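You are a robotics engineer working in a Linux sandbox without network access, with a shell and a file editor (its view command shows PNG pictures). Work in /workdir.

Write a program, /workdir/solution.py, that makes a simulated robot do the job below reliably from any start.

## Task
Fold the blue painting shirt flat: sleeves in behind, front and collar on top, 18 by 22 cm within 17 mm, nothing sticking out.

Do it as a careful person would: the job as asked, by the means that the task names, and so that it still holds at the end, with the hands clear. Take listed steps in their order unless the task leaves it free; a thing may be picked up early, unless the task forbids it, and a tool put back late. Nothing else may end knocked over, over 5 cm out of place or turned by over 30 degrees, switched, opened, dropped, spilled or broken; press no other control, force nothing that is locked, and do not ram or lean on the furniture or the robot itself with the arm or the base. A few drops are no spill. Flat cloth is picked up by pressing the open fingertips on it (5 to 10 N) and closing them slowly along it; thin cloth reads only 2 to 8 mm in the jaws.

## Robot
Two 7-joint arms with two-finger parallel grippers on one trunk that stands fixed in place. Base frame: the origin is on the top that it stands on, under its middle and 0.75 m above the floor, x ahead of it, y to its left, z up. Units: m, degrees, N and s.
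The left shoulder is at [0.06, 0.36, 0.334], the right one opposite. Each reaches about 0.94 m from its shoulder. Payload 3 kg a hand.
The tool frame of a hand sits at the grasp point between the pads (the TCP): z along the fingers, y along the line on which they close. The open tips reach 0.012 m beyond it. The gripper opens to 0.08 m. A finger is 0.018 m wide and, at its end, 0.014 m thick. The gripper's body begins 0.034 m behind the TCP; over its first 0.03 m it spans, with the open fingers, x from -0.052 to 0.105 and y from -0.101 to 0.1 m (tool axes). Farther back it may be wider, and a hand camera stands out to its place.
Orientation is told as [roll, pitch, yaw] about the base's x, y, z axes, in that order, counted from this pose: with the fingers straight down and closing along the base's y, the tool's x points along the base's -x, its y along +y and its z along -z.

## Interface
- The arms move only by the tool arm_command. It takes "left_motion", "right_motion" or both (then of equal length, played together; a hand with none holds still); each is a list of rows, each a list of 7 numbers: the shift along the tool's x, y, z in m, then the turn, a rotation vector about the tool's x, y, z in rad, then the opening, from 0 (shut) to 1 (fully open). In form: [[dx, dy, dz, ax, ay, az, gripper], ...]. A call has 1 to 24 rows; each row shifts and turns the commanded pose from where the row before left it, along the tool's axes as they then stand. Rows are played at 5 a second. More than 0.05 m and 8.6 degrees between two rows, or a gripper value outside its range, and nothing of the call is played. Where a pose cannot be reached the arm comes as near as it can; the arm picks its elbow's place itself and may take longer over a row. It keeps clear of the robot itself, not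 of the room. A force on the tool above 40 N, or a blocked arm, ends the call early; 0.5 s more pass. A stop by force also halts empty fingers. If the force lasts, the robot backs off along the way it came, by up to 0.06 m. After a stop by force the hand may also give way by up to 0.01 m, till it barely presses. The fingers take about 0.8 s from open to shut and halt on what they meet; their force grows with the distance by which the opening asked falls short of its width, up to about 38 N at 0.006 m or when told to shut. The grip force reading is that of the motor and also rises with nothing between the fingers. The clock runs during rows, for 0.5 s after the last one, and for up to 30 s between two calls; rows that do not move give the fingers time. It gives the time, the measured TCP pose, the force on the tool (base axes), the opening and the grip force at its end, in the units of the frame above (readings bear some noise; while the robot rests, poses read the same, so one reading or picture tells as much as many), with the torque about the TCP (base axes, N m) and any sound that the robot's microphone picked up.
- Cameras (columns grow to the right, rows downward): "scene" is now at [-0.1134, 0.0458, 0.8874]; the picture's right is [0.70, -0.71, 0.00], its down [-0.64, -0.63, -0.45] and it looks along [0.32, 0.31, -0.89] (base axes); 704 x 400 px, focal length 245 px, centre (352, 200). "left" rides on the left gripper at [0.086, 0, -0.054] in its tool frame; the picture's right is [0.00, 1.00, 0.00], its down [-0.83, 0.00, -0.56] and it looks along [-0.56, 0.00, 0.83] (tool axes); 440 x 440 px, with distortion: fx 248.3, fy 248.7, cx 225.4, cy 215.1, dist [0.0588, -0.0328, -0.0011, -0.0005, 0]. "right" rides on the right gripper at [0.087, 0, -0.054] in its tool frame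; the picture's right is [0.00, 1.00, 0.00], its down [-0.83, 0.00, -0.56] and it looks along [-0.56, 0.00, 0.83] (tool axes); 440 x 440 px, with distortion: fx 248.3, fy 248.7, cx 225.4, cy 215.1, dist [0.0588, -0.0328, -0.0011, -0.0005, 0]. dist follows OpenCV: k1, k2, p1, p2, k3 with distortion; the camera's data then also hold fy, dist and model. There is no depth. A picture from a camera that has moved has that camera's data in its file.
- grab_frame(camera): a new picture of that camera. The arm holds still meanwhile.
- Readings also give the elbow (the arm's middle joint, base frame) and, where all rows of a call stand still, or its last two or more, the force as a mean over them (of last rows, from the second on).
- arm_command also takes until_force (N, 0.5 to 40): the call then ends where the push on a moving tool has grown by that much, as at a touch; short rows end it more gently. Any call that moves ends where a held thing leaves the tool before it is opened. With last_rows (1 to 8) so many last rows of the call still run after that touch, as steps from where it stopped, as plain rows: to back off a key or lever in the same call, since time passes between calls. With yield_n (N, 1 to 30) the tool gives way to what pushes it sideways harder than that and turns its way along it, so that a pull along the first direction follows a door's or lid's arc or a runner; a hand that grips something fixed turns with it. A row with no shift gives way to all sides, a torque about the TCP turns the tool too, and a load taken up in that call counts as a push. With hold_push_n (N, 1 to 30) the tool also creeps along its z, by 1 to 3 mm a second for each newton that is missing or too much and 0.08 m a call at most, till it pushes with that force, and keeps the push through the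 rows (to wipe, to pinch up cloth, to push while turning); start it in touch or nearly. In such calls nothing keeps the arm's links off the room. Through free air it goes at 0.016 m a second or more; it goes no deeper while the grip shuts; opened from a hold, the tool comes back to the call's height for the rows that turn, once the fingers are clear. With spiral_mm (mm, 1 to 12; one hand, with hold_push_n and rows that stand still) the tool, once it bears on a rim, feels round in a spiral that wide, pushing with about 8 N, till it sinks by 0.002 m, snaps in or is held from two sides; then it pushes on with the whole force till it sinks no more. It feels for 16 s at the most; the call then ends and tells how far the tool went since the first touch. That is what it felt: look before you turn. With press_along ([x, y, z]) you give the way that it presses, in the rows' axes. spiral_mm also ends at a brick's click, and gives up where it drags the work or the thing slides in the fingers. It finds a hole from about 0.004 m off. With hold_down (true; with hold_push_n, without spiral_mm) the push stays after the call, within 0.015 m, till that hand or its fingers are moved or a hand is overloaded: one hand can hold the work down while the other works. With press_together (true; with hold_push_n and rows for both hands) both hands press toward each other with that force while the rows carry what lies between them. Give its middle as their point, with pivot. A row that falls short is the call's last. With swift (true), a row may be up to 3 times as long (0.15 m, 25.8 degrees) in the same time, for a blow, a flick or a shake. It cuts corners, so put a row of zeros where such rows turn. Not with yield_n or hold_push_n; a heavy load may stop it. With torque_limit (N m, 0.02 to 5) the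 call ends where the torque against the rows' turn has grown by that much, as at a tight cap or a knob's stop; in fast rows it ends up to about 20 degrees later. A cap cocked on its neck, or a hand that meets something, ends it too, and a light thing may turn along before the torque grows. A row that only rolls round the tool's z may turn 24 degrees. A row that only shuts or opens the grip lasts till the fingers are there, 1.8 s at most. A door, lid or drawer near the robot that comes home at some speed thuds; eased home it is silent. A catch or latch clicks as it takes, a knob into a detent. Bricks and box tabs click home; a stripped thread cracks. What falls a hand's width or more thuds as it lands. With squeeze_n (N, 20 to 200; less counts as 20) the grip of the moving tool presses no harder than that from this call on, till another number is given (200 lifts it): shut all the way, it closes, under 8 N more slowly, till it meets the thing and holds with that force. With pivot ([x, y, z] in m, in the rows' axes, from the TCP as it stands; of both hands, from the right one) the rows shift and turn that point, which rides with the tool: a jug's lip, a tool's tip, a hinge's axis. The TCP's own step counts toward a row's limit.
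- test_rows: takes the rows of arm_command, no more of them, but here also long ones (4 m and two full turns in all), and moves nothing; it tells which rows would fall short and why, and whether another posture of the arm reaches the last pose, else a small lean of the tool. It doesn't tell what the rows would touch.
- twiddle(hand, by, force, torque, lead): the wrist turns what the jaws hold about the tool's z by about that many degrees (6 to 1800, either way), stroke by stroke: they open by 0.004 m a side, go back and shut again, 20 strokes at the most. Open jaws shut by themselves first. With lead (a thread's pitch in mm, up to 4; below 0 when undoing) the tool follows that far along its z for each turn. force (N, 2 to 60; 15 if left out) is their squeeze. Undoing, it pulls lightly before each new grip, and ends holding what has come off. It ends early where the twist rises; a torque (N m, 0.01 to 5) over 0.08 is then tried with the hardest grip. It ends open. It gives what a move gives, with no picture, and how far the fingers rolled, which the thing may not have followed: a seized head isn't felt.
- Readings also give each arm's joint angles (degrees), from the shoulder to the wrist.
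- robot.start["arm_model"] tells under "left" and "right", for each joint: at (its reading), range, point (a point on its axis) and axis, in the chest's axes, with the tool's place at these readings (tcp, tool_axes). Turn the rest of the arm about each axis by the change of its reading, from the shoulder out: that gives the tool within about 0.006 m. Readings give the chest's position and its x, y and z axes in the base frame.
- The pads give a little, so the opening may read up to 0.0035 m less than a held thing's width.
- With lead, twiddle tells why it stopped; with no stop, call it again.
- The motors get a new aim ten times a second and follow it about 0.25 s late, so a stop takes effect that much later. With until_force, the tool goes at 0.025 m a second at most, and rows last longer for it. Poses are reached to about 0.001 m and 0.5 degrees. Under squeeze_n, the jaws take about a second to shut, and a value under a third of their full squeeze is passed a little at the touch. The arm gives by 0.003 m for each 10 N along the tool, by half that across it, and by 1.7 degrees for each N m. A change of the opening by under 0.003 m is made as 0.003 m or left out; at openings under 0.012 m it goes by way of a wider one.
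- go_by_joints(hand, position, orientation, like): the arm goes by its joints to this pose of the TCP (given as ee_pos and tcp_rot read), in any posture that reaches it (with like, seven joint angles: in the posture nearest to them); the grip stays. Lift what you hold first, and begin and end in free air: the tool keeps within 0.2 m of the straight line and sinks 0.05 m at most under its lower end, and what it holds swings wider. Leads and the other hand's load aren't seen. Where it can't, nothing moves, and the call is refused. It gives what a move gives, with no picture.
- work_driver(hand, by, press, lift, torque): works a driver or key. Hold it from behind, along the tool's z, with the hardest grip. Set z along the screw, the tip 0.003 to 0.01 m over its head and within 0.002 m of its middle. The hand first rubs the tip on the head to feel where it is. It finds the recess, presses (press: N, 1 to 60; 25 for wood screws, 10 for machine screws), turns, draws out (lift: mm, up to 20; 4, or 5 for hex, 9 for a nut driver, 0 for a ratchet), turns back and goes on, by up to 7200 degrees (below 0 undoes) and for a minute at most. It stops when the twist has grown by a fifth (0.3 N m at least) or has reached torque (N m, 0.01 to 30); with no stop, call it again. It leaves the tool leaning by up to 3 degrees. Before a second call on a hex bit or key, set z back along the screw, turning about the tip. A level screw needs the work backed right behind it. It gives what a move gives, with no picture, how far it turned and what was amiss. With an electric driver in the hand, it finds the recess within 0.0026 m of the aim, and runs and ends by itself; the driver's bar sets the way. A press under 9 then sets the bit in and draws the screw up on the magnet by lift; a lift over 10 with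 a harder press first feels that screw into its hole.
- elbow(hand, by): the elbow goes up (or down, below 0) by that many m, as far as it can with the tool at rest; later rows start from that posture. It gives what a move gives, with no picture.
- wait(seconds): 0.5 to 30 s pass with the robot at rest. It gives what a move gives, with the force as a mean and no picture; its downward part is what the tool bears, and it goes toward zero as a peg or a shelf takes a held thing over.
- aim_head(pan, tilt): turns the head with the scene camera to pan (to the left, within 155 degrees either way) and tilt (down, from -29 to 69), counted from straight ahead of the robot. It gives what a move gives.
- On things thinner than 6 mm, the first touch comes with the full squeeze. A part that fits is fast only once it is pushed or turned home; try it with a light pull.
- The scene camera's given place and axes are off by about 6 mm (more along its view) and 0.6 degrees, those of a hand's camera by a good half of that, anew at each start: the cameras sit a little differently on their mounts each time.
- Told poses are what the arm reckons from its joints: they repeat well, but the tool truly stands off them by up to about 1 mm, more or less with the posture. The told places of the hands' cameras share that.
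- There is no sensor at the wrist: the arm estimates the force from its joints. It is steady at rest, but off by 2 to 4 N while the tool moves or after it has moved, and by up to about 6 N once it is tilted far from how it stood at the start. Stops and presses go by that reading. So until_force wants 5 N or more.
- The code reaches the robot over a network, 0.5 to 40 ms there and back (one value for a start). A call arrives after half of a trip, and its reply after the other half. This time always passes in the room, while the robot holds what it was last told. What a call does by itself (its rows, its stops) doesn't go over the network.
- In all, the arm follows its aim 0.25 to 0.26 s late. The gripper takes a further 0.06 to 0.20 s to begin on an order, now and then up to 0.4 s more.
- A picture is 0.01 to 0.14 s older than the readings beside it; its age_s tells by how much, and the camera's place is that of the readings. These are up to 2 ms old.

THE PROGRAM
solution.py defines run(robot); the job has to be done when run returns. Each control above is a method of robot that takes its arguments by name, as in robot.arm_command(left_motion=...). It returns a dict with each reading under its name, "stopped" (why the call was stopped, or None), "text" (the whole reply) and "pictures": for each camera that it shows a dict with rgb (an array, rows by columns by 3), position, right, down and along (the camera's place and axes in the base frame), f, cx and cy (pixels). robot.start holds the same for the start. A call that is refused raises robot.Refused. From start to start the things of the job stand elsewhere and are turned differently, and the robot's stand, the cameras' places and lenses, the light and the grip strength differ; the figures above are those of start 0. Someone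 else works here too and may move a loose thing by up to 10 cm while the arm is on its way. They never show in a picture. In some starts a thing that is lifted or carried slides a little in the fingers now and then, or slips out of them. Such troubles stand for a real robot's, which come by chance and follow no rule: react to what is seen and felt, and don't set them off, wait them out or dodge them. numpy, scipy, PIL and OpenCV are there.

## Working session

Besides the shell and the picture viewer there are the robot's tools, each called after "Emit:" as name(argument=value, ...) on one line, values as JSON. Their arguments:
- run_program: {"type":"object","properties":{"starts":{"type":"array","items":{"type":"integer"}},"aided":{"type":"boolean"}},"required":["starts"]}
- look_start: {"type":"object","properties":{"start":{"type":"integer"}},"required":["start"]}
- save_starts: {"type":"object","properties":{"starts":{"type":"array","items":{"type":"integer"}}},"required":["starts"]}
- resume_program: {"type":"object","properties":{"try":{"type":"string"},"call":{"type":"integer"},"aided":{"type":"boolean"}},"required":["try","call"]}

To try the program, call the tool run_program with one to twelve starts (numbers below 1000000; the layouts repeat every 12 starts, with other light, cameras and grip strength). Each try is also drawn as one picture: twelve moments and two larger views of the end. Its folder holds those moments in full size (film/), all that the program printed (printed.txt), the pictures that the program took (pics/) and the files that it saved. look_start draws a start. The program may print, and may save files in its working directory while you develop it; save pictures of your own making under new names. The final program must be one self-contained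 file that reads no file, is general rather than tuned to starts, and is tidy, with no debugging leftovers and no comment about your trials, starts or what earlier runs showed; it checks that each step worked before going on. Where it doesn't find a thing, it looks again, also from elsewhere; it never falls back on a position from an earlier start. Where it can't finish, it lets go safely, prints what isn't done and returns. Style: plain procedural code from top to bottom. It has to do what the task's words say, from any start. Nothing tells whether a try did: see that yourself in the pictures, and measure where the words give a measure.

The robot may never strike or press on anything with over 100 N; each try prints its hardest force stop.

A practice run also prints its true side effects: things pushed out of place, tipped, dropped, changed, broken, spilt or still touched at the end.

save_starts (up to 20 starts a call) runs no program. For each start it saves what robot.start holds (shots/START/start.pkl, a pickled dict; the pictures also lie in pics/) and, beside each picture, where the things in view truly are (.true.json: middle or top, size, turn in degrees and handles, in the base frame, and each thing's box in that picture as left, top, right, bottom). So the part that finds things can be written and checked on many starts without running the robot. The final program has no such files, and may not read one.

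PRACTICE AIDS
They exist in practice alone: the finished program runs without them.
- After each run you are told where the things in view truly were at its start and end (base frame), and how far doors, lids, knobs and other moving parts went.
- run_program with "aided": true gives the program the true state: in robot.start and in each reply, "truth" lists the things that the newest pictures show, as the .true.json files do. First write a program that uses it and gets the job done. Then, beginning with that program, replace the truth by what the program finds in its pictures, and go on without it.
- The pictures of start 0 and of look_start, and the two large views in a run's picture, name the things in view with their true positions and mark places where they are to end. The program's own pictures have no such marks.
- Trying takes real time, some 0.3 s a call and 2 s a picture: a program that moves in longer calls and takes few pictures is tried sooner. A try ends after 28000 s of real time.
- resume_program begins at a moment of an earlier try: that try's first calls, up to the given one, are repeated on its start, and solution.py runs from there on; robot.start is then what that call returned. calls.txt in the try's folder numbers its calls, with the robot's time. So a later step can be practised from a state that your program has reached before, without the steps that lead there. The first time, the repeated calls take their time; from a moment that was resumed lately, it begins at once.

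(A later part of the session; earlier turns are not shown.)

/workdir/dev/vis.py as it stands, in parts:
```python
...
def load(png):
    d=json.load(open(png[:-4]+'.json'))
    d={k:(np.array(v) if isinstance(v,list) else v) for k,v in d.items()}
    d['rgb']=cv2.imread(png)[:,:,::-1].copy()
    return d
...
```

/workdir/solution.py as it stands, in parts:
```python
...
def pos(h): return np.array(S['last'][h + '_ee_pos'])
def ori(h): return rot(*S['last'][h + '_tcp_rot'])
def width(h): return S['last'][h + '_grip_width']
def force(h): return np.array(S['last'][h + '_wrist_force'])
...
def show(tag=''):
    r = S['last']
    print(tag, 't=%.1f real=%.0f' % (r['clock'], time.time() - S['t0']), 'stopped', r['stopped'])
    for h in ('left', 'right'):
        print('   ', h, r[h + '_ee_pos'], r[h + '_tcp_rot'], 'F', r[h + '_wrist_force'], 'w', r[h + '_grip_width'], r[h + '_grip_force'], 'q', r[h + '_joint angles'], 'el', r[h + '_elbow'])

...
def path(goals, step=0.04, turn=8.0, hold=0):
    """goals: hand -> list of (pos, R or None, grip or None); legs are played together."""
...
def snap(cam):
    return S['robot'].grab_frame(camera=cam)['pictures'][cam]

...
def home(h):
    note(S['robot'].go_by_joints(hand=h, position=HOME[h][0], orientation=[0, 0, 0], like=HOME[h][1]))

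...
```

View /workdir/pics/m0.png

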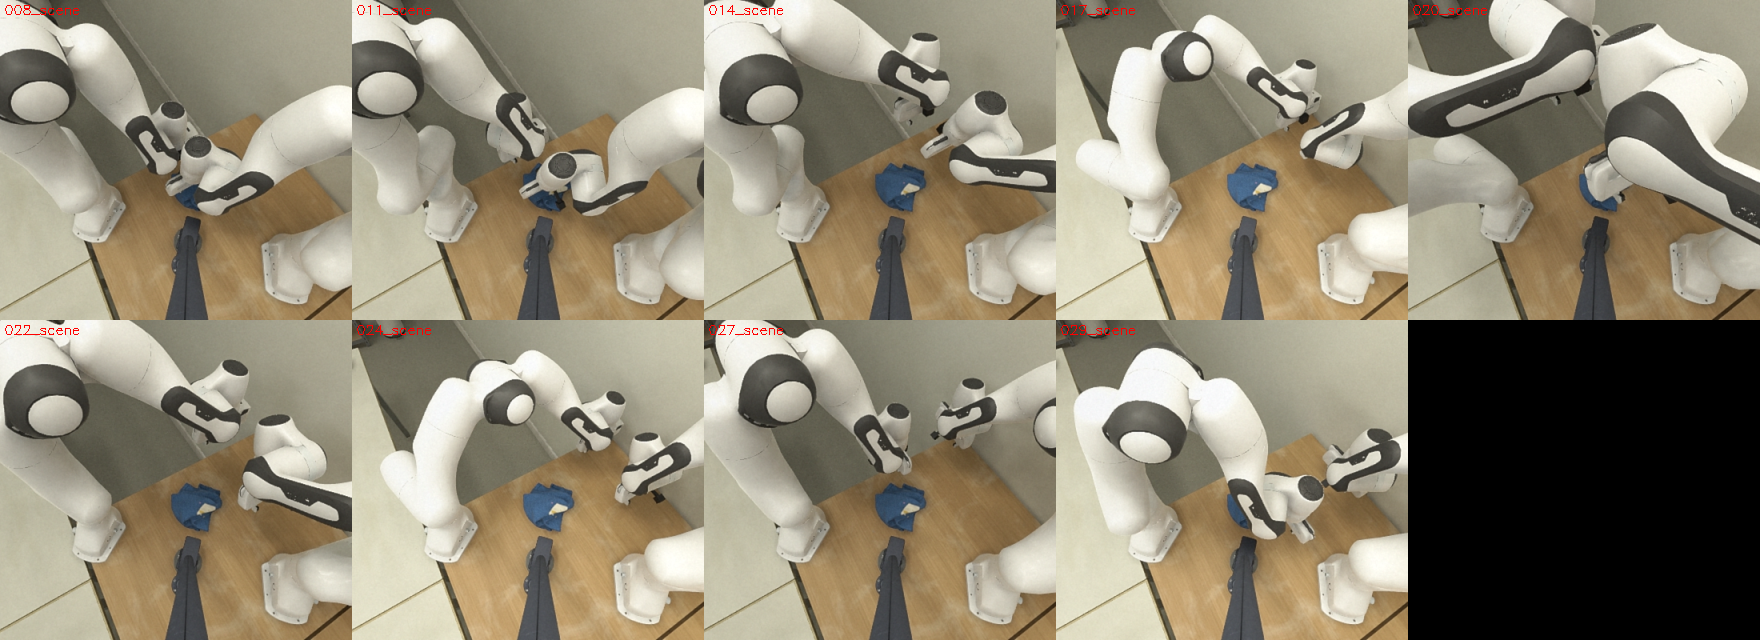

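```bash
cd /workdir; cat > dev/core.py <<'EOF'
"""Spread a crumpled shirt out on the table, face down, and fold it to 18 by 22 cm.

Places are given in the table's frame, from its far corner: u runs away from the wall,
v away from the free edge, z up. Headings are degrees from u toward v.
A hand's pose is [u, v, z, heading, lean, roll, opening]: the heading is where its camera
stands out, lean tips the wrist away from the camera, roll tips it toward heading + 90.
"""
import cv2
import numpy as np
from scipy.spatial.transform import Rotation

FOLDED_WIDTH, FOLDED_LENGTH, TOLERANCE = 0.18, 0.22, 0.017
SHIRT_WIDTH, SHIRT_LENGTH, SHIRT_SPAN = 0.32, 0.44, 0.52

HANDS = ("left", "right")
OTHER = {"left": "right", "right": "left"}
SHOULDER = {"left": (0.06, 0.36), "right": (0.06, -0.36)}
YAW_RANGE = {"left": (-205, 85), "right": (-85, 205)}
PARK = {"left": (0.37, 0.36, 0.42, -30), "right": (0.30, -0.32, 0.45, 45)}
PARK_JOINTS = {"left": [0, -40, 0, 145, 0, 75, -30], "right": [10, -55, 0, 150, 0, 85, -35]}
FULL_OPENING = 0.08
CAMERA_IN_TOOL = np.array([0.086, 0.0, -0.054])
CAMERA_LEAN = 34.0
FINGER_ROW = 283
PIXEL = 0.001

state = {}


# ---------------------------------------------------------------- frames

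def require(condition, complaint):
    if not condition:
        raise RuntimeError(complaint)


def unit(heading):
    return np.array([np.cos(np.radians(heading)), np.sin(np.radians(heading))])


def heading_of(vector):
    return float(np.degrees(np.arctan2(vector[1], vector[0])))


def normalised(vector):
    return vector / max(np.linalg.norm(vector), 1e-9)


def set_table(corner, heading):
    state["corner"] = np.append(corner, 0.0)
    state["heading"] = heading
    state["axes"] = Rotation.from_euler("z", heading, degrees=True).as_matrix()


def to_base(point):
    return state["corner"] + np.asarray(point) @ state["axes"].T


def to_table(point):
    point = np.asarray(point, float)
    size = len(point)
    return (point - state["corner"][:size]) @ state["axes"][:size, :size]


def yaw_of(heading):
    return heading + state["heading"] - 180.0


def heading_for(yaw):
    return yaw - state["heading"] + 180.0


def tool_axes(pose):
    angles = [pose[5], pose[4], yaw_of(pose[3])]
    return Rotation.from_euler("xyz", angles, degrees=True).as_matrix() @ np.diag([-1.0, 1.0, -1.0])


def pose_at(place, z, heading, opening=0.0, lean=0.0, roll=0.0):
    return np.array([place[0], place[1], z, heading, lean, roll, opening], float)


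def pose_now(hand):
    roll, lean, yaw = state["reading"][hand + "_tcp_rot"]
    lowest = np.mean(YAW_RANGE[hand]) - 180.0
    yaw = (yaw - lowest) % 360.0 + lowest
    place = to_table(state["reading"][hand + "_ee_pos"])
    return pose_at(place, place[2], heading_for(yaw), state["opening"][hand], lean, roll)


def changed(pose, place=None, z=None, heading=None, opening=None):
    pose = pose.copy()
    for index, value in ((slice(0, 2), place), (2, z), (3, heading), (6, opening)):
        if value is not None:
            pose[index] = value
    return pose


# ---------------------------------------------------------------- moving

def command(rows, **options):
    """Plays rows, given for each hand, and returns why they were stopped, or None."""
    motions = {hand + "_motion": np.array(rows[hand], float).tolist() for hand in rows}
    state["reading"] = state["robot"].arm_command(**motions, **options)
    for hand in rows:
        state["opening"][hand] = rows[hand][-1][6] * FULL_OPENING
    return state["reading"]["stopped"]


def row_between(start, end):
    axes = tool_axes(start)
    shift = axes.T @ (to_base(end[:3]) - to_base(start[:3]))
    turn = Rotation.from_matrix(axes.T @ tool_axes(end)).as_rotvec()
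    return [*shift, *turn, min(max(end[6] / FULL_OPENING, 0.0), 1.0)]


def rows_through(ways, step, rest):
    """Rows that lead each hand through its list of poses, all hands in time with each other."""
    poses = {hand: [pose_now(hand)] for hand in ways}
    for leg in range(max(len(way) for way in ways.values())):
        starts = {hand: poses[hand][-1] for hand in ways}
        changes = {hand: way[min(leg, len(way) - 1)] - starts[hand] for hand, way in ways.items()}
        count = max(max(np.linalg.norm(c[:3]) / step, np.linalg.norm(c[3:5]) / 7.5 + abs(c[5]) / 7.5)
                    for c in changes.values())
        count = max(1, int(np.ceil(count)))
        for hand in ways:
            for share in np.arange(1, count + 1) / count:
                poses[hand].append(changed(starts[hand] + share * changes[hand],
                                           opening=starts[hand][6] + changes[hand][6]))
    for hand in ways:
        poses[hand] += [poses[hand][-1]] * rest
    return {hand: [row_between(a, b) for a, b in zip(way, way[1:])] for hand, way in poses.items()}


def move(ways, step=0.047, rest=0):
    """Moves the hands through their poses and makes sure that they arrive."""
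    rows = rows_through(ways, step, rest)
    for first in range(0, len(next(iter(rows.values()))), 24):
        stopped = command({hand: rows[hand][first:first + 24] for hand in rows})
        require(not stopped, "a move was stopped: %s" % stopped)
    ends = {hand: way[-1:] for hand, way in ways.items()}
    if shortfall(ends) > 0.008:
        command({hand: rows[:24] for hand, rows in rows_through(ends, step, 0).items()})
        require(shortfall(ends) < 0.02, "a hand fell short of its aim")


def shortfall(ends):
    return max(np.linalg.norm(pose_now(hand)[:3] - way[-1][:3]) for hand, way in ends.items())


def park_pose(hand):
    x, y, z, yaw = PARK[hand]
    return pose_at(to_table([x, y]), z, heading_for(yaw), FULL_OPENING)


def way_to(hand, pose, clear=0.13):
    """A way to a pose that first rises clear of the cloth."""
    now = pose_now(hand)
    return [changed(now, z=max(now[2], clear)), changed(pose, z=max(pose[2], clear)), pose]


def park(*hands):
    """Takes the hands out of the way, and the arms back to their plain posture."""
    move({hand: way_to(hand, park_pose(hand))[:2] for hand in hands})
    for hand in hands:
        joints = np.array(state["reading"][hand + "_joint angles"])
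        if np.abs(joints - PARK_JOINTS[hand]).max() > 45:
            x, y, z, yaw = PARK[hand]
            state["reading"] = state["robot"].go_by_joints(
                hand=hand, position=[x, y, z], orientation=[0, 0, yaw], like=PARK_JOINTS[hand])


def holds(hand):
    return state["opening"][hand] == 0.0 and state["reading"][hand + "_grip_width"] > 0.0007


def carry(ways, step=0.035, rest=0):
    """Moves hands that hold the shirt and makes sure that they still do."""
    move(ways, step, rest)
    require(all(holds(hand) for hand in ways), "the shirt slipped out of the fingers")


def pinch(poses):
    """Presses the open fingertips on the cloth at these poses and shuts them along it."""
    move({hand: [changed(pose, z=0.06), changed(pose, z=pose[2] + 0.014)] for hand, pose in poses.items()})
    command(rows_through({hand: [changed(pose, z=0.011)] for hand, pose in poses.items()}, 0.005, 0),
            until_force=6)
    shares = (1.0, 1.0, 0.75, 0.5, 0.0, 0.0)
    command({hand: [[0, 0, 0, 0, 0, 0, share * pose[6] / FULL_OPENING] for share in shares]
             for hand, pose in poses.items()}, hold_push_n=7)
    return [hand for hand in poses if not holds(hand)]


def let_go(*hands, opening=0.03):
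    """Opens the hands and draws them straight up."""
    opened = {hand: changed(pose_now(hand), opening=opening) for hand in hands}
    move({hand: [pose, pose, changed(pose, z=pose[2] + 0.03), changed(pose, z=pose[2] + 0.07)]
          for hand, pose in opened.items()})


def hand_fits(hand, pose):
    """Whether the hand keeps clear of the wall, the mast and the arms' feet, within its reach."""
    rim = [(x, y, z) for x in (-0.04, 0.035) for y in (-0.101, 0.0, 0.101) for z in (-0.035, -0.1)]
    rim += [(0.105, y, z) for y in (-0.025, 0.025) for z in (-0.035, -0.08)]
    rim += [(*(0.065 * unit(angle)), -0.2) for angle in range(0, 360, 45)]
    axes, tcp = tool_axes(pose), to_base(pose[:3])
    rim = (tcp + np.array(rim) @ axes.T)[:, :2]
    wrist = (tcp - 0.21 * axes[:, 2])[:2]
    return (YAW_RANGE[hand][0] <= yaw_of(pose[3]) <= YAW_RANGE[hand][1]
            and min(to_table(point)[0] for point in rim) > 0.015
            and np.linalg.norm(rim, axis=1).min() > 0.07
            and all(np.linalg.norm(rim - foot, axis=1).min() > 0.11 for foot in SHOULDER.values())
            and np.linalg.norm(wrist - SHOULDER[hand]) > 0.255)


def grasp_pose(hand, place, heading, opening):
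    """The pose for a pinch at this place that fits, with its heading nearest to the one wished."""
    for turn in sorted(range(-180, 180, 15), key=abs):
        for lean in (0, 20):
            for lap in (0, -360, 360):
                pose = pose_at(place, 0.014, heading + turn + lap, opening, lean)
                if hand_fits(hand, pose):
                    return pose
    return None


# ---------------------------------------------------------------- seeing

def picture(camera):
    return state["robot"].grab_frame(camera=camera)["pictures"][camera]


def sample(shot, points):
    """The picture's colours at these base points, and where it shows them."""
    rays = points - shot["position"]
    depth = rays @ shot["along"]
    x, y = (rays @ shot[axis] / np.maximum(depth, 1e-3) for axis in ("right", "down"))
    rows, columns = shot["rgb"].shape[:2]
    if "dist" in shot:
        k1, k2, p1, p2, k3 = shot["dist"]
        r2 = np.minimum(x * x + y * y, 2.0)
        bulge = 1 + r2 * (k1 + r2 * (k2 + r2 * k3))
        x, y = (x * bulge + 2 * p1 * x * y + p2 * (r2 + 2 * x * x),
                y * bulge + 2 * p2 * x * y + p1 * (r2 + 2 * y * y))
        rows = FINGER_ROW
    column = (shot["cx"] + shot["f"] * x).astype(np.float32)
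    row = (shot["cy"] + shot.get("fy", shot["f"]) * y).astype(np.float32)
    seen = (depth > 0.02) & (column > 0) & (column < columns - 1) & (row > 0) & (row < rows - 1)
    rgb = cv2.GaussianBlur(np.asarray(shot["rgb"], np.float32), (0, 0), 0.7)
    return cv2.remap(rgb, column, row, cv2.INTER_LINEAR), seen


def grid(low, high):
    first, second = (np.arange(a, b, PIXEL) for a, b in zip(low, high))
    return np.stack(np.meshgrid(first, second, indexing="ij"), axis=-1)


def blueness(rgb):
    return (rgb[..., 2] - rgb[..., 0]) / (rgb[..., 2] + rgb[..., 0] + 12.0)


def largest_patch(mask):
    count, labels, stats, _ = cv2.connectedComponentsWithStats(mask.astype(np.uint8))
    return labels == 1 + np.argmax(stats[1:, cv2.CC_STAT_AREA]) if count > 1 else mask


def cloth_in(shot, places, points):
    """The shirt in a picture, on a grid of places that lie at these base points, or None."""
    rgb, seen = sample(shot, points)
    blue = blueness(rgb)
    sure = cv2.morphologyEx(((blue > 0.2) & seen).astype(np.uint8), cv2.MORPH_OPEN, np.ones((4, 4), np.uint8))
    near = cv2.dilate(sure, np.ones((11, 11), np.uint8)) > 0
    mask = largest_patch(near & seen & (blue > 0.06))
    if mask.sum() * PIXEL ** 2 < 0.0003:
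        return None
    contour = max(cv2.findContours(mask.astype(np.uint8), cv2.RETR_EXTERNAL, cv2.CHAIN_APPROX_NONE)[0], key=len)
    filled = cv2.drawContours(np.zeros(mask.shape, np.uint8), [contour], 0, 1, cv2.FILLED) > 0
    rim = contour[:, 0, 1], contour[:, 0, 0]
    cut = cv2.dilate((~seen).astype(np.uint8), np.ones((5, 5), np.uint8))[rim] > 0
    return {"inside": places[filled], "outline": places[rim][~cut], "whole": cut.sum() < 15,
            "area": filled.sum() * PIXEL ** 2, "print": (filled & (blue < 0.03)).sum() * PIXEL ** 2}


def cloth_on_table(shot, z=0.003):
    places = grid((-0.01, -0.15), (0.78, 0.62))
    return cloth_in(shot, places, to_base(np.dstack([places, np.full(places.shape[:2], z)])))


def view_pose(place, height, heading):
    """The pose in which the hand's camera looks straight down from over this place."""
    pose = pose_at(place, height, heading, FULL_OPENING, CAMERA_LEAN)
    pose[:3] -= state["axes"].T @ tool_axes(pose) @ CAMERA_IN_TOOL
    return pose


def fit_line(points):
    """A point on the line that most of these points follow, and its direction."""
    line = cv2.fitLine(points.astype(np.float32) / PIXEL, cv2.DIST_L1, 0, 0.01, 0.01).ravel().astype(float)
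    return line[2:] * PIXEL, line[:2]


def table_in(shot):
    """The table's far corner and the heading of u in the base frame, or None."""
    places = grid((0.2, -0.45), (0.9, 0.4))
    rgb, seen = sample(shot, np.dstack([places, np.zeros(places.shape[:2])]))
    blue = blueness(rgb)
    wood = (blue < -0.17) & seen
    wood = largest_patch(cv2.morphologyEx(wood.astype(np.uint8), cv2.MORPH_OPEN, np.ones((5, 5), np.uint8)))
    columns = np.flatnonzero(wood.any(axis=0))
    if len(columns) < 300:
        return None
    rows = wood.shape[0] - 1 - np.argmax(wood[::-1, columns], axis=0)
    ahead = np.minimum(rows + 6, wood.shape[0] - 1)
    rim = places[rows, columns][seen[ahead, columns] & (blue[ahead, columns] < 0.1)]
    offsets = rim[:, 1] - rim[np.argmax(rim[:, 0]), 1] if len(rim) else np.zeros(0)
    sides = [rim[(offsets * sign > 0.01) & (offsets * sign < 0.27)] for sign in (1, -1)]
    if min(len(side) for side in sides) < 80:
        return None
    (on_edge, along_edge), (on_wall, along_wall) = (fit_line(side) for side in sides)
    if abs(along_edge @ along_wall) > 0.08:
        return None
    reach = np.linalg.solve(np.column_stack([along_edge, -along_wall]), on_wall - on_edge)[0]
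    return on_edge + reach * along_edge, heading_of(along_edge * np.sign(along_edge[1]))


def find_table():
    """Finds the table's corner with the head's camera, then more exactly with a hand's."""
    set_table(np.zeros(2), 180.0)
    park("left", "right")
    for pan, tilt in ((0, 58), (-12, 50), (12, 66)):
        state["reading"] = state["robot"].aim_head(pan=pan, tilt=tilt)
        table = table_in(picture("scene"))
        if table:
            break
    require(table, "the table's corner is not to be seen")
    set_table(*table)
    move({"left": [view_pose((0.27, 0.06), 0.45, 90)]})
    finer = table_in(picture("left"))
    if finer and np.linalg.norm(finer[0] - table[0]) < 0.035:
        set_table(*finer)


def survey(z=0.003):
    """Looks at the whole shirt from above, with both hands empty."""
    move({"left": way_to("left", view_pose((0.34, 0.07), 0.48, 90))[:2],
          "right": way_to("right", park_pose("right"))[:2]})
    shirt = cloth_on_table(picture("left"), z)
    for place in ((0.34, -0.02), (0.42, 0.14)):
        if shirt and shirt["whole"]:
            break
        move({"left": [view_pose(place, 0.58, 90)]})
        shirt = cloth_on_table(picture("left"), z)
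    shirt = shirt or cloth_on_table(picture("scene"), z)
    require(shirt, "the shirt is not to be seen")
    return shirt

EOF
cat > dev/steps.py <<'EOF'

# ---------------------------------------------------------------- opening the shirt out

def tip_toward(shirt, direction, near=None, radius=0.035):
    """The outline's farthest point in a direction, near a place if one is given."""
    outline = shirt["outline"]
    if near is not None:
        outline = outline[np.linalg.norm(outline - near, axis=1) < radius]
    if len(outline) == 0:
        return None
    reach = outline @ direction
    return outline[reach > reach.max() - 0.001].mean(axis=0)


def outward_at(shirt, tip):
    """The direction in which the cloth points at a tip of its outline."""
    inside = shirt["inside"]
    return normalised(tip - inside[np.linalg.norm(inside - tip, axis=1) < 0.035].mean(axis=0))


def take_tip(hand, shirt, tip):
    """Pinches a tip of the shirt after a close look at it; tells whether the hand holds it."""
    outward = outward_at(shirt, tip)
    pose = grasp_pose(hand, tip - 0.015 * outward, heading_of(outward), 0.04)
    require(pose is not None, "a tip of the shirt is out of reach")
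    move({hand: way_to(hand, changed(pose, z=0.11))})
    close = cloth_on_table(picture(hand))
    seen = tip_toward(close, outward, tip) if close else None
    if seen is None or np.linalg.norm(seen - tip) > 0.025:
        return False
    if pinch({hand: changed(pose, place=seen - 0.015 * outward, z=0.025)}):
        let_go(hand)
        return False
    return True


def tips_of(shirt):
    """The corners of the shirt's hull that lie on the table, those that stand out most first."""
    hull = cv2.convexHull((shirt["outline"] / PIXEL).astype(np.float32))
    tips = cv2.approxPolyDP(hull, 6, True)[:, 0].astype(float) * PIXEL
    middle = shirt["inside"].mean(axis=0)
    return sorted((tip for tip in tips if tip[1] > 0.015), key=lambda tip: -np.linalg.norm(tip - middle))


def take_first_tip(wanted=None):
    """The left hand takes the tip that stands out most, or the one nearest to a wanted place."""
    for attempt in range(5):
        shirt = survey()
        tips = [tip for tip in tips_of(shirt) if grasp_pose("left", tip, 0, 0.04) is not None]
        require(tips, "no tip of the shirt is within reach")
        if wanted is not None:
            tips.sort(key=lambda tip: np.linalg.norm(tip - wanted))
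        if take_tip("left", shirt, tips[max(attempt - 2, 0) % len(tips)]):
            return
    require(False, "the shirt could not be picked up")


def trail_from_left_hand():
    """Lets the shirt hang from the left hand and lays it out in a line, far end first."""
    now = pose_now("left")
    over = np.clip(now[:2], (0.2, 0.15), (0.42, 0.22))
    carry({"left": [changed(now, z=0.08), pose_at(over, 0.42, now[3]), pose_at((0.15, 0.18), 0.56, 0)]},
          step=0.045, rest=3)
    carry({"left": [pose_at((0.16, 0.18), 0.53, 0), pose_at((0.54, 0.0), 0.11, 0)]})


def take_far_end(hand, view, direction):
    """Takes the end of the trailing shirt that lies farthest in a direction."""
    for attempt in range(3):
        move({hand: way_to(hand, view)[:2]})
        shirt = cloth_on_table(picture(hand))
        require(shirt, "the shirt's far end is not to be seen")
        if take_tip(hand, shirt, tip_toward(shirt, direction)):
            return
    require(False, "the shirt's far end could not be picked up")


def side_by_side(middle, z, span, heading):
    """Places of both hands about a middle, the left one toward the heading."""
    return {hand: np.append(middle + sign * span / 2 * unit(heading), z) for hand, sign in zip(HANDS, (1, -1))}


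def span_now():
    return np.linalg.norm(pose_now("left")[:3] - pose_now("right")[:3])


def hold_up():
    """Holds the shirt up before the head's camera, pulled taut between the hands."""
    span = span_now()
    across = heading_for(270.0) - 360.0
    middle = to_table([0.35, -0.01])
    places = side_by_side(middle, 0.52, min(span, 0.42), across)
    raised = {hand: changed(pose_now(hand), z=max(pose_now(hand)[2], 0.11)) for hand in HANDS}
    carry({hand: [raised[hand], pose_at(places[hand], 0.52, heading_for(0.0))] for hand in HANDS}, step=0.04)
    places = side_by_side(middle, 0.52, SHIRT_SPAN, across)
    command(rows_through({hand: [changed(pose_now(hand), place=places[hand][:2])] for hand in HANDS}, 0.01, 0),
            until_force=5)
    places = side_by_side(middle, 0.52, span_now() - 0.012, across)
    carry({hand: [changed(pose_now(hand), place=places[hand][:2])] for hand in HANDS}, rest=2)


def hanging_shirt():
    """The shirt between the hands, by distance from the right hand and depth under the hands."""
    start, end = (to_base(pose_now(hand)[:3]) for hand in ("right", "left"))
    places = grid((-0.15, -0.04), (span_now() + 0.15, min(start[2], 0.56)))
    points = start + places[..., :1] * normalised(end - start) - places[..., 1:] * np.array([0.0, 0.0, 1.0])
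    shirt = cloth_in(picture("scene"), places, points)
    require(shirt, "the shirt is not to be seen between the hands")
    return shirt


def begin(robot):
    state["robot"] = robot
    state["reading"] = robot.start
    state["opening"] = {hand: FULL_OPENING for hand in HANDS}

EOF
cat > dev/dbg.py <<'EOF'

import time, json
T0 = time.time()
_command = command
def command(rows, **options):
    r = _command(rows, **options)
    x = state['reading']
    print('%5.1f/%3.0f n=%d %s' % (x['clock'], time.time() - T0, len(next(iter(rows.values()))), ','.join(options)),
          *['| %s %s F%s w%.1f g%.0f' % (h[0], ' '.join('%.3f' % v for v in pose_now(h)[:3]) + ' %.0f' % pose_now(h)[3], np.round(x[h + '_wrist_force']).astype(int), 1000 * x[h + '_grip_width'], x[h + '_grip_force']) for h in rows], (r or '')[:100])
    return r
_picture = picture
def picture(camera):
    r = state['robot'].grab_frame(camera=camera)
    for t in r.get('truth', []):
        if 'shirt' in t['name'] and 'axes' in state:
            print('      truth', camera, [np.round(to_table(p), 3).tolist() for p in t['own_corners'] + [t['neck']]], t['lies_open'], t['top_z'])
            state['truth'] = t
    return r['pictures'][camera]
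_set_table = set_table
def set_table(corner, heading):
    print('TABLE', list(map(float, corner)), heading)
    _set_table(corner, heading)
def resume(robot, corner, heading):
    begin(robot); set_table(np.array(corner), heading)
    for h in HANDS:
        w = robot.start[h + '_grip_width']
        state['opening'][h] = 0.0 if w < 0.015 else w

EOF
cat > dev/e1.py <<'EOF'
def run(robot):
    begin(robot)
    find_table()
    take_first_tip()
    trail_from_left_hand()
    take_far_end("right", view_pose((0.22, 0.14), 0.30, 90), unit(155))
    hold_up()
    s = hanging_shirt()
    print('span', span_now(), s['area'], s['print'], s['outline'].max(0))
EOF
cat dev/core.py dev/steps.py dev/dbg.py dev/e1.py > solution.py
python3 - <<'EOF'
import sys,pickle; sys.path.insert(0,'/workdir'); sys.path.insert(0,'/workdir/dev')
import solution as s, numpy as np
for i in range(20):
    p=pickle.load(open(f'/workdir/shots/{i}/start.pkl','rb'))['pictures']['scene']
    t=s.table_in(p); s._set_table(*t)
    c=s.cloth_on_table(p)
    print(i,np.round(t[0],3),round(t[1],1),round(c['area'],4),round(c['print'],4),np.round(s.to_base([*s.tips_of(c)[0],0]),3))
EOF
```

```text
0 [ 0.727 -0.108] 134.3 0.0275 0.0 [0.42  0.127 0.   ]
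1 [ 0.732 -0.103] 134.8 0.0287 0.0 [0.438 0.083 0.   ]
2 [ 0.749 -0.112] 135.0 0.0289 0.0 [0.361 0.054 0.   ]
3 [ 0.715 -0.128] 134.6 0.029 0.0 [0.435 0.055 0.   ]
4 [ 0.687 -0.17 ] 135.0 0.0277 0.0 [ 0.14  -0.097  0.   ]
5 [ 0.705 -0.137] 134.4 0.0287 0.0 [0.347 0.045 0.   ]
6 [ 0.744 -0.093] 134.8 0.0275 0.0 [0.372 0.091 0.   ]
7 [ 0.663 -0.171] 134.3 0.0267 0.0 [ 0.312 -0.056  0.   ]
8 [ 0.731 -0.084] 134.5 0.0272 0.0 [0.374 0.129 0.   ]
9 [ 0.728 -0.096] 134.7 0.0272 0.0 [0.431 0.11  0.   ]
10 [ 0.739 -0.109] 134.7 0.0272 0.0 [0.358 0.026 0.   ]
11 [ 0.712 -0.103] 134.2 0.0266 0.0 [0.413 0.055 0.   ]
12 [ 0.714 -0.11 ] 133.7 0.0259 0.0 [0.406 0.122 0.   ]
13 [ 0.745 -0.103] 134.6 0.0279 0.0 [0.447 0.084 0.   ]
14 [ 0.748 -0.118] 134.8 0.0283 0.0 [0.361 0.049 0.   ]
15 [ 0.69  -0.122] 134.8 0.0276 0.0 [0.415 0.055 0.   ]
16 [ 0.658 -0.175] 134.2 0.0274 0.0 [ 0.124 -0.099  0.   ]
17 [ 0.698 -0.143] 134.7 0.0278 0.0 [0.345 0.033 0.   ]
18 [ 0.752 -0.098] 135.0 0.0273 0.0 [0.375 0.085 0.   ]
19 [ 0.66  -0.166] 134.6 0.0281 0.0 [ 0.315 -0.052  0.   ]
```

```bash
cd /workdir; cat dev/core.py
```

```text
"""Spread a crumpled shirt out on the table, face down, and fold it to 18 by 22 cm.

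Places are given in the table's frame, from its far corner: u runs away from the wall,
v away from the free edge, z up. Headings are degrees from u toward v.
A hand's pose is [u, v, z, heading, lean, roll, opening]: the heading is where its camera
stands out, lean tips the wrist away from the camera, roll tips it toward heading + 90.
"""
import cv2
import numpy as np
from scipy.spatial.transform import Rotation

FOLDED_WIDTH, FOLDED_LENGTH, TOLERANCE = 0.18, 0.22, 0.017
SHIRT_WIDTH, SHIRT_LENGTH, SHIRT_SPAN = 0.32, 0.44, 0.52

HANDS = ("left", "right")
OTHER = {"left": "right", "right": "left"}
SHOULDER = {"left": (0.06, 0.36), "right": (0.06, -0.36)}
YAW_RANGE = {"left": (-205, 85), "right": (-85, 205)}
PARK = {"left": (0.37, 0.36, 0.42, -30), "right": (0.30, -0.32, 0.45, 45)}
PARK_JOINTS = {"left": [0, -40, 0, 145, 0, 75, -30], "right": [10, -55, 0, 150, 0, 85, -35]}
FULL_OPENING = 0.08
CAMERA_IN_TOOL = np.array([0.086, 0.0, -0.054])
CAMERA_LEAN = 34.0
FINGER_ROW = 283
PIXEL = 0.001

state = {}


# ---------------------------------------------------------------- frames

def require(condition, complaint):
    if not condition:
        raise RuntimeError(complaint)


def unit(heading):
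    return np.array([np.cos(np.radians(heading)), np.sin(np.radians(heading))])


def heading_of(vector):
    return float(np.degrees(np.arctan2(vector[1], vector[0])))


def normalised(vector):
    return vector / max(np.linalg.norm(vector), 1e-9)


def set_table(corner, heading):
    state["corner"] = np.append(corner, 0.0)
    state["heading"] = heading
    state["axes"] = Rotation.from_euler("z", heading, degrees=True).as_matrix()


def to_base(point):
    return state["corner"] + np.asarray(point) @ state["axes"].T


def to_table(point):
    point = np.asarray(point, float)
    size = len(point)
    return (point - state["corner"][:size]) @ state["axes"][:size, :size]


def yaw_of(heading):
    return heading + state["heading"] - 180.0


def heading_for(yaw):
    return yaw - state["heading"] + 180.0


def tool_axes(pose):
    angles = [pose[5], pose[4], yaw_of(pose[3])]
    return Rotation.from_euler("xyz", angles, degrees=True).as_matrix() @ np.diag([-1.0, 1.0, -1.0])


def pose_at(place, z, heading, opening=0.0, lean=0.0, roll=0.0):
    return np.array([place[0], place[1], z, heading, lean, roll, opening], float)


def pose_now(hand):
    roll, lean, yaw = state["reading"][hand + "_tcp_rot"]
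    lowest = np.mean(YAW_RANGE[hand]) - 180.0
    yaw = (yaw - lowest) % 360.0 + lowest
    place = to_table(state["reading"][hand + "_ee_pos"])
    return pose_at(place, place[2], heading_for(yaw), state["opening"][hand], lean, roll)


def changed(pose, place=None, z=None, heading=None, opening=None):
    pose = pose.copy()
    for index, value in ((slice(0, 2), place), (2, z), (3, heading), (6, opening)):
        if value is not None:
            pose[index] = value
    return pose


# ---------------------------------------------------------------- moving

def command(rows, **options):
    """Plays rows, given for each hand, and returns why they were stopped, or None."""
    motions = {hand + "_motion": np.array(rows[hand], float).tolist() for hand in rows}
    state["reading"] = state["robot"].arm_command(**motions, **options)
    for hand in rows:
        state["opening"][hand] = rows[hand][-1][6] * FULL_OPENING
    return state["reading"]["stopped"]


def row_between(start, end):
    axes = tool_axes(start)
    shift = axes.T @ (to_base(end[:3]) - to_base(start[:3]))
    turn = Rotation.from_matrix(axes.T @ tool_axes(end)).as_rotvec()
    return [*shift, *turn, min(max(end[6] / FULL_OPENING, 0.0), 1.0)]


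def rows_through(ways, step, rest):
    """Rows that lead each hand through its list of poses, all hands in time with each other."""
    poses = {hand: [pose_now(hand)] for hand in ways}
    for leg in range(max(len(way) for way in ways.values())):
        starts = {hand: poses[hand][-1] for hand in ways}
        changes = {hand: way[min(leg, len(way) - 1)] - starts[hand] for hand, way in ways.items()}
        count = max(max(np.linalg.norm(c[:3]) / step, np.linalg.norm(c[3:5]) / 7.5 + abs(c[5]) / 7.5)
                    for c in changes.values())
        count = max(1, int(np.ceil(count)))
        for hand in ways:
            for share in np.arange(1, count + 1) / count:
                poses[hand].append(changed(starts[hand] + share * changes[hand],
                                           opening=starts[hand][6] + changes[hand][6]))
    for hand in ways:
        poses[hand] += [poses[hand][-1]] * rest
    return {hand: [row_between(a, b) for a, b in zip(way, way[1:])] for hand, way in poses.items()}


def move(ways, step=0.047, rest=0):
    """Moves the hands through their poses and makes sure that they arrive."""
    rows = rows_through(ways, step, rest)
    for first in range(0, len(next(iter(rows.values()))), 24):
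        stopped = command({hand: rows[hand][first:first + 24] for hand in rows})
        require(not stopped, "a move was stopped: %s" % stopped)
    ends = {hand: way[-1:] for hand, way in ways.items()}
    if shortfall(ends) > 0.008:
        command({hand: rows[:24] for hand, rows in rows_through(ends, step, 0).items()})
        require(shortfall(ends) < 0.02, "a hand fell short of its aim")


def shortfall(ends):
    return max(np.linalg.norm(pose_now(hand)[:3] - way[-1][:3]) for hand, way in ends.items())


def park_pose(hand):
    x, y, z, yaw = PARK[hand]
    return pose_at(to_table([x, y]), z, heading_for(yaw), FULL_OPENING)


def way_to(hand, pose, clear=0.13):
    """A way to a pose that first rises clear of the cloth."""
    now = pose_now(hand)
    return [changed(now, z=max(now[2], clear)), changed(pose, z=max(pose[2], clear)), pose]


def park(*hands):
    """Takes the hands out of the way, and the arms back to their plain posture."""
    move({hand: way_to(hand, park_pose(hand))[:2] for hand in hands})
    for hand in hands:
        joints = np.array(state["reading"][hand + "_joint angles"])
        if np.abs(joints - PARK_JOINTS[hand]).max() > 45:
            x, y, z, yaw = PARK[hand]
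            state["reading"] = state["robot"].go_by_joints(
                hand=hand, position=[x, y, z], orientation=[0, 0, yaw], like=PARK_JOINTS[hand])


def holds(hand):
    return state["opening"][hand] == 0.0 and state["reading"][hand + "_grip_width"] > 0.0007


def carry(ways, step=0.035, rest=0):
    """Moves hands that hold the shirt and makes sure that they still do."""
    move(ways, step, rest)
    require(all(holds(hand) for hand in ways), "the shirt slipped out of the fingers")


def pinch(poses):
    """Presses the open fingertips on the cloth at these poses and shuts them along it."""
    move({hand: [changed(pose, z=0.06), changed(pose, z=pose[2] + 0.014)] for hand, pose in poses.items()})
    command(rows_through({hand: [changed(pose, z=0.011)] for hand, pose in poses.items()}, 0.005, 0),
            until_force=6)
    shares = (1.0, 1.0, 0.75, 0.5, 0.0, 0.0)
    command({hand: [[0, 0, 0, 0, 0, 0, share * pose[6] / FULL_OPENING] for share in shares]
             for hand, pose in poses.items()}, hold_push_n=7)
    return [hand for hand in poses if not holds(hand)]


def let_go(*hands, opening=0.03):
    """Opens the hands and draws them straight up."""
    opened = {hand: changed(pose_now(hand), opening=opening) for hand in hands}
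    move({hand: [pose, pose, changed(pose, z=pose[2] + 0.03), changed(pose, z=pose[2] + 0.07)]
          for hand, pose in opened.items()})


def hand_fits(hand, pose):
    """Whether the hand keeps clear of the wall, the mast and the arms' feet, within its reach."""
    rim = [(x, y, z) for x in (-0.04, 0.035) for y in (-0.101, 0.0, 0.101) for z in (-0.035, -0.1)]
    rim += [(0.105, y, z) for y in (-0.025, 0.025) for z in (-0.035, -0.08)]
    rim += [(*(0.065 * unit(angle)), -0.2) for angle in range(0, 360, 45)]
    axes, tcp = tool_axes(pose), to_base(pose[:3])
    rim = (tcp + np.array(rim) @ axes.T)[:, :2]
    wrist = (tcp - 0.21 * axes[:, 2])[:2]
    return (YAW_RANGE[hand][0] <= yaw_of(pose[3]) <= YAW_RANGE[hand][1]
            and min(to_table(point)[0] for point in rim) > 0.015
            and np.linalg.norm(rim, axis=1).min() > 0.07
            and all(np.linalg.norm(rim - foot, axis=1).min() > 0.11 for foot in SHOULDER.values())
            and np.linalg.norm(wrist - SHOULDER[hand]) > 0.255)


def grasp_pose(hand, place, heading, opening):
    """The pose for a pinch at this place that fits, with its heading nearest to the one wished."""
    for turn in sorted(range(-180, 180, 15), key=abs):
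        for lean in (0, 20):
            for lap in (0, -360, 360):
                pose = pose_at(place, 0.014, heading + turn + lap, opening, lean)
                if hand_fits(hand, pose):
                    return pose
    return None


# ---------------------------------------------------------------- seeing

def picture(camera):
    return state["robot"].grab_frame(camera=camera)["pictures"][camera]


def sample(shot, points):
    """The picture's colours at these base points, and where it shows them."""
    rays = points - shot["position"]
    depth = rays @ shot["along"]
    x, y = (rays @ shot[axis] / np.maximum(depth, 1e-3) for axis in ("right", "down"))
    rows, columns = shot["rgb"].shape[:2]
    if "dist" in shot:
        k1, k2, p1, p2, k3 = shot["dist"]
        r2 = np.minimum(x * x + y * y, 2.0)
        bulge = 1 + r2 * (k1 + r2 * (k2 + r2 * k3))
        x, y = (x * bulge + 2 * p1 * x * y + p2 * (r2 + 2 * x * x),
                y * bulge + 2 * p2 * x * y + p1 * (r2 + 2 * y * y))
        rows = FINGER_ROW
    column = (shot["cx"] + shot["f"] * x).astype(np.float32)
    row = (shot["cy"] + shot.get("fy", shot["f"]) * y).astype(np.float32)
    seen = (depth > 0.02) & (column > 0) & (column < columns - 1) & (row > 0) & (row < rows - 1)
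    rgb = cv2.GaussianBlur(np.asarray(shot["rgb"], np.float32), (0, 0), 0.7)
    return cv2.remap(rgb, column, row, cv2.INTER_LINEAR), seen


def grid(low, high):
    first, second = (np.arange(a, b, PIXEL) for a, b in zip(low, high))
    return np.stack(np.meshgrid(first, second, indexing="ij"), axis=-1)


def blueness(rgb):
    return (rgb[..., 2] - rgb[..., 0]) / (rgb[..., 2] + rgb[..., 0] + 12.0)


def largest_patch(mask):
    count, labels, stats, _ = cv2.connectedComponentsWithStats(mask.astype(np.uint8))
    return labels == 1 + np.argmax(stats[1:, cv2.CC_STAT_AREA]) if count > 1 else mask


def cloth_in(shot, places, points):
    """The shirt in a picture, on a grid of places that lie at these base points, or None."""
    rgb, seen = sample(shot, points)
    blue = blueness(rgb)
    sure = cv2.morphologyEx(((blue > 0.2) & seen).astype(np.uint8), cv2.MORPH_OPEN, np.ones((4, 4), np.uint8))
    near = cv2.dilate(sure, np.ones((11, 11), np.uint8)) > 0
    mask = largest_patch(near & seen & (blue > 0.06))
    if mask.sum() * PIXEL ** 2 < 0.0003:
        return None
    contour = max(cv2.findContours(mask.astype(np.uint8), cv2.RETR_EXTERNAL, cv2.CHAIN_APPROX_NONE)[0], key=len)
    filled = cv2.drawContours(np.zeros(mask.shape, np.uint8), [contour], 0, 1, cv2.FILLED) > 0
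    rim = contour[:, 0, 1], contour[:, 0, 0]
    cut = cv2.dilate((~seen).astype(np.uint8), np.ones((5, 5), np.uint8))[rim] > 0
    return {"inside": places[filled], "outline": places[rim][~cut], "whole": cut.sum() < 15,
            "area": filled.sum() * PIXEL ** 2, "print": (filled & (blue < 0.03)).sum() * PIXEL ** 2}


def cloth_on_table(shot, z=0.003):
    places = grid((-0.01, -0.15), (0.78, 0.62))
    return cloth_in(shot, places, to_base(np.dstack([places, np.full(places.shape[:2], z)])))


def view_pose(place, height, heading):
    """The pose in which the hand's camera looks straight down from over this place."""
    pose = pose_at(place, height, heading, FULL_OPENING, CAMERA_LEAN)
    pose[:3] -= state["axes"].T @ tool_axes(pose) @ CAMERA_IN_TOOL
    return pose


def fit_line(points):
    """A point on the line that most of these points follow, and its direction."""
    line = cv2.fitLine(points.astype(np.float32) / PIXEL, cv2.DIST_L1, 0, 0.01, 0.01).ravel().astype(float)
    return line[2:] * PIXEL, line[:2]


def table_in(shot):
    """The table's far corner and the heading of u in the base frame, or None."""
    places = grid((0.2, -0.45), (0.9, 0.4))
    rgb, seen = sample(shot, np.dstack([places, np.zeros(places.shape[:2])]))
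    blue = blueness(rgb)
    wood = (blue < -0.17) & seen
    wood = largest_patch(cv2.morphologyEx(wood.astype(np.uint8), cv2.MORPH_OPEN, np.ones((5, 5), np.uint8)))
    columns = np.flatnonzero(wood.any(axis=0))
    if len(columns) < 300:
        return None
    rows = wood.shape[0] - 1 - np.argmax(wood[::-1, columns], axis=0)
    ahead = np.minimum(rows + 6, wood.shape[0] - 1)
    rim = places[rows, columns][seen[ahead, columns] & (blue[ahead, columns] < 0.1)]
    offsets = rim[:, 1] - rim[np.argmax(rim[:, 0]), 1] if len(rim) else np.zeros(0)
    sides = [rim[(offsets * sign > 0.01) & (offsets * sign < 0.27)] for sign in (1, -1)]
    if min(len(side) for side in sides) < 80:
        return None
    (on_edge, along_edge), (on_wall, along_wall) = (fit_line(side) for side in sides)
    if abs(along_edge @ along_wall) > 0.08:
        return None
    reach = np.linalg.solve(np.column_stack([along_edge, -along_wall]), on_wall - on_edge)[0]
    return on_edge + reach * along_edge, heading_of(along_edge * np.sign(along_edge[1]))


def find_table():
    """Finds the table's corner with the head's camera, then more exactly with a hand's."""
    set_table(np.zeros(2), 180.0)
    park("left", "right")
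    for pan, tilt in ((0, 58), (-12, 50), (12, 66)):
        state["reading"] = state["robot"].aim_head(pan=pan, tilt=tilt)
        table = table_in(picture("scene"))
        if table:
            break
    require(table, "the table's corner is not to be seen")
    set_table(*table)
    move({"left": [view_pose((0.27, 0.06), 0.45, 90)]})
    finer = table_in(picture("left"))
    if finer and np.linalg.norm(finer[0] - table[0]) < 0.035:
        set_table(*finer)


def survey(z=0.003):
    """Looks at the whole shirt from above, with both hands empty."""
    move({"left": way_to("left", view_pose((0.34, 0.07), 0.48, 90))[:2],
          "right": way_to("right", park_pose("right"))[:2]})
    shirt = cloth_on_table(picture("left"), z)
    for place in ((0.34, -0.02), (0.42, 0.14)):
        if shirt and shirt["whole"]:
            break
        move({"left": [view_pose(place, 0.58, 90)]})
        shirt = cloth_on_table(picture("left"), z)
    shirt = shirt or cloth_on_table(picture("scene"), z)
    require(shirt, "the shirt is not to be seen")
    return shirt
```

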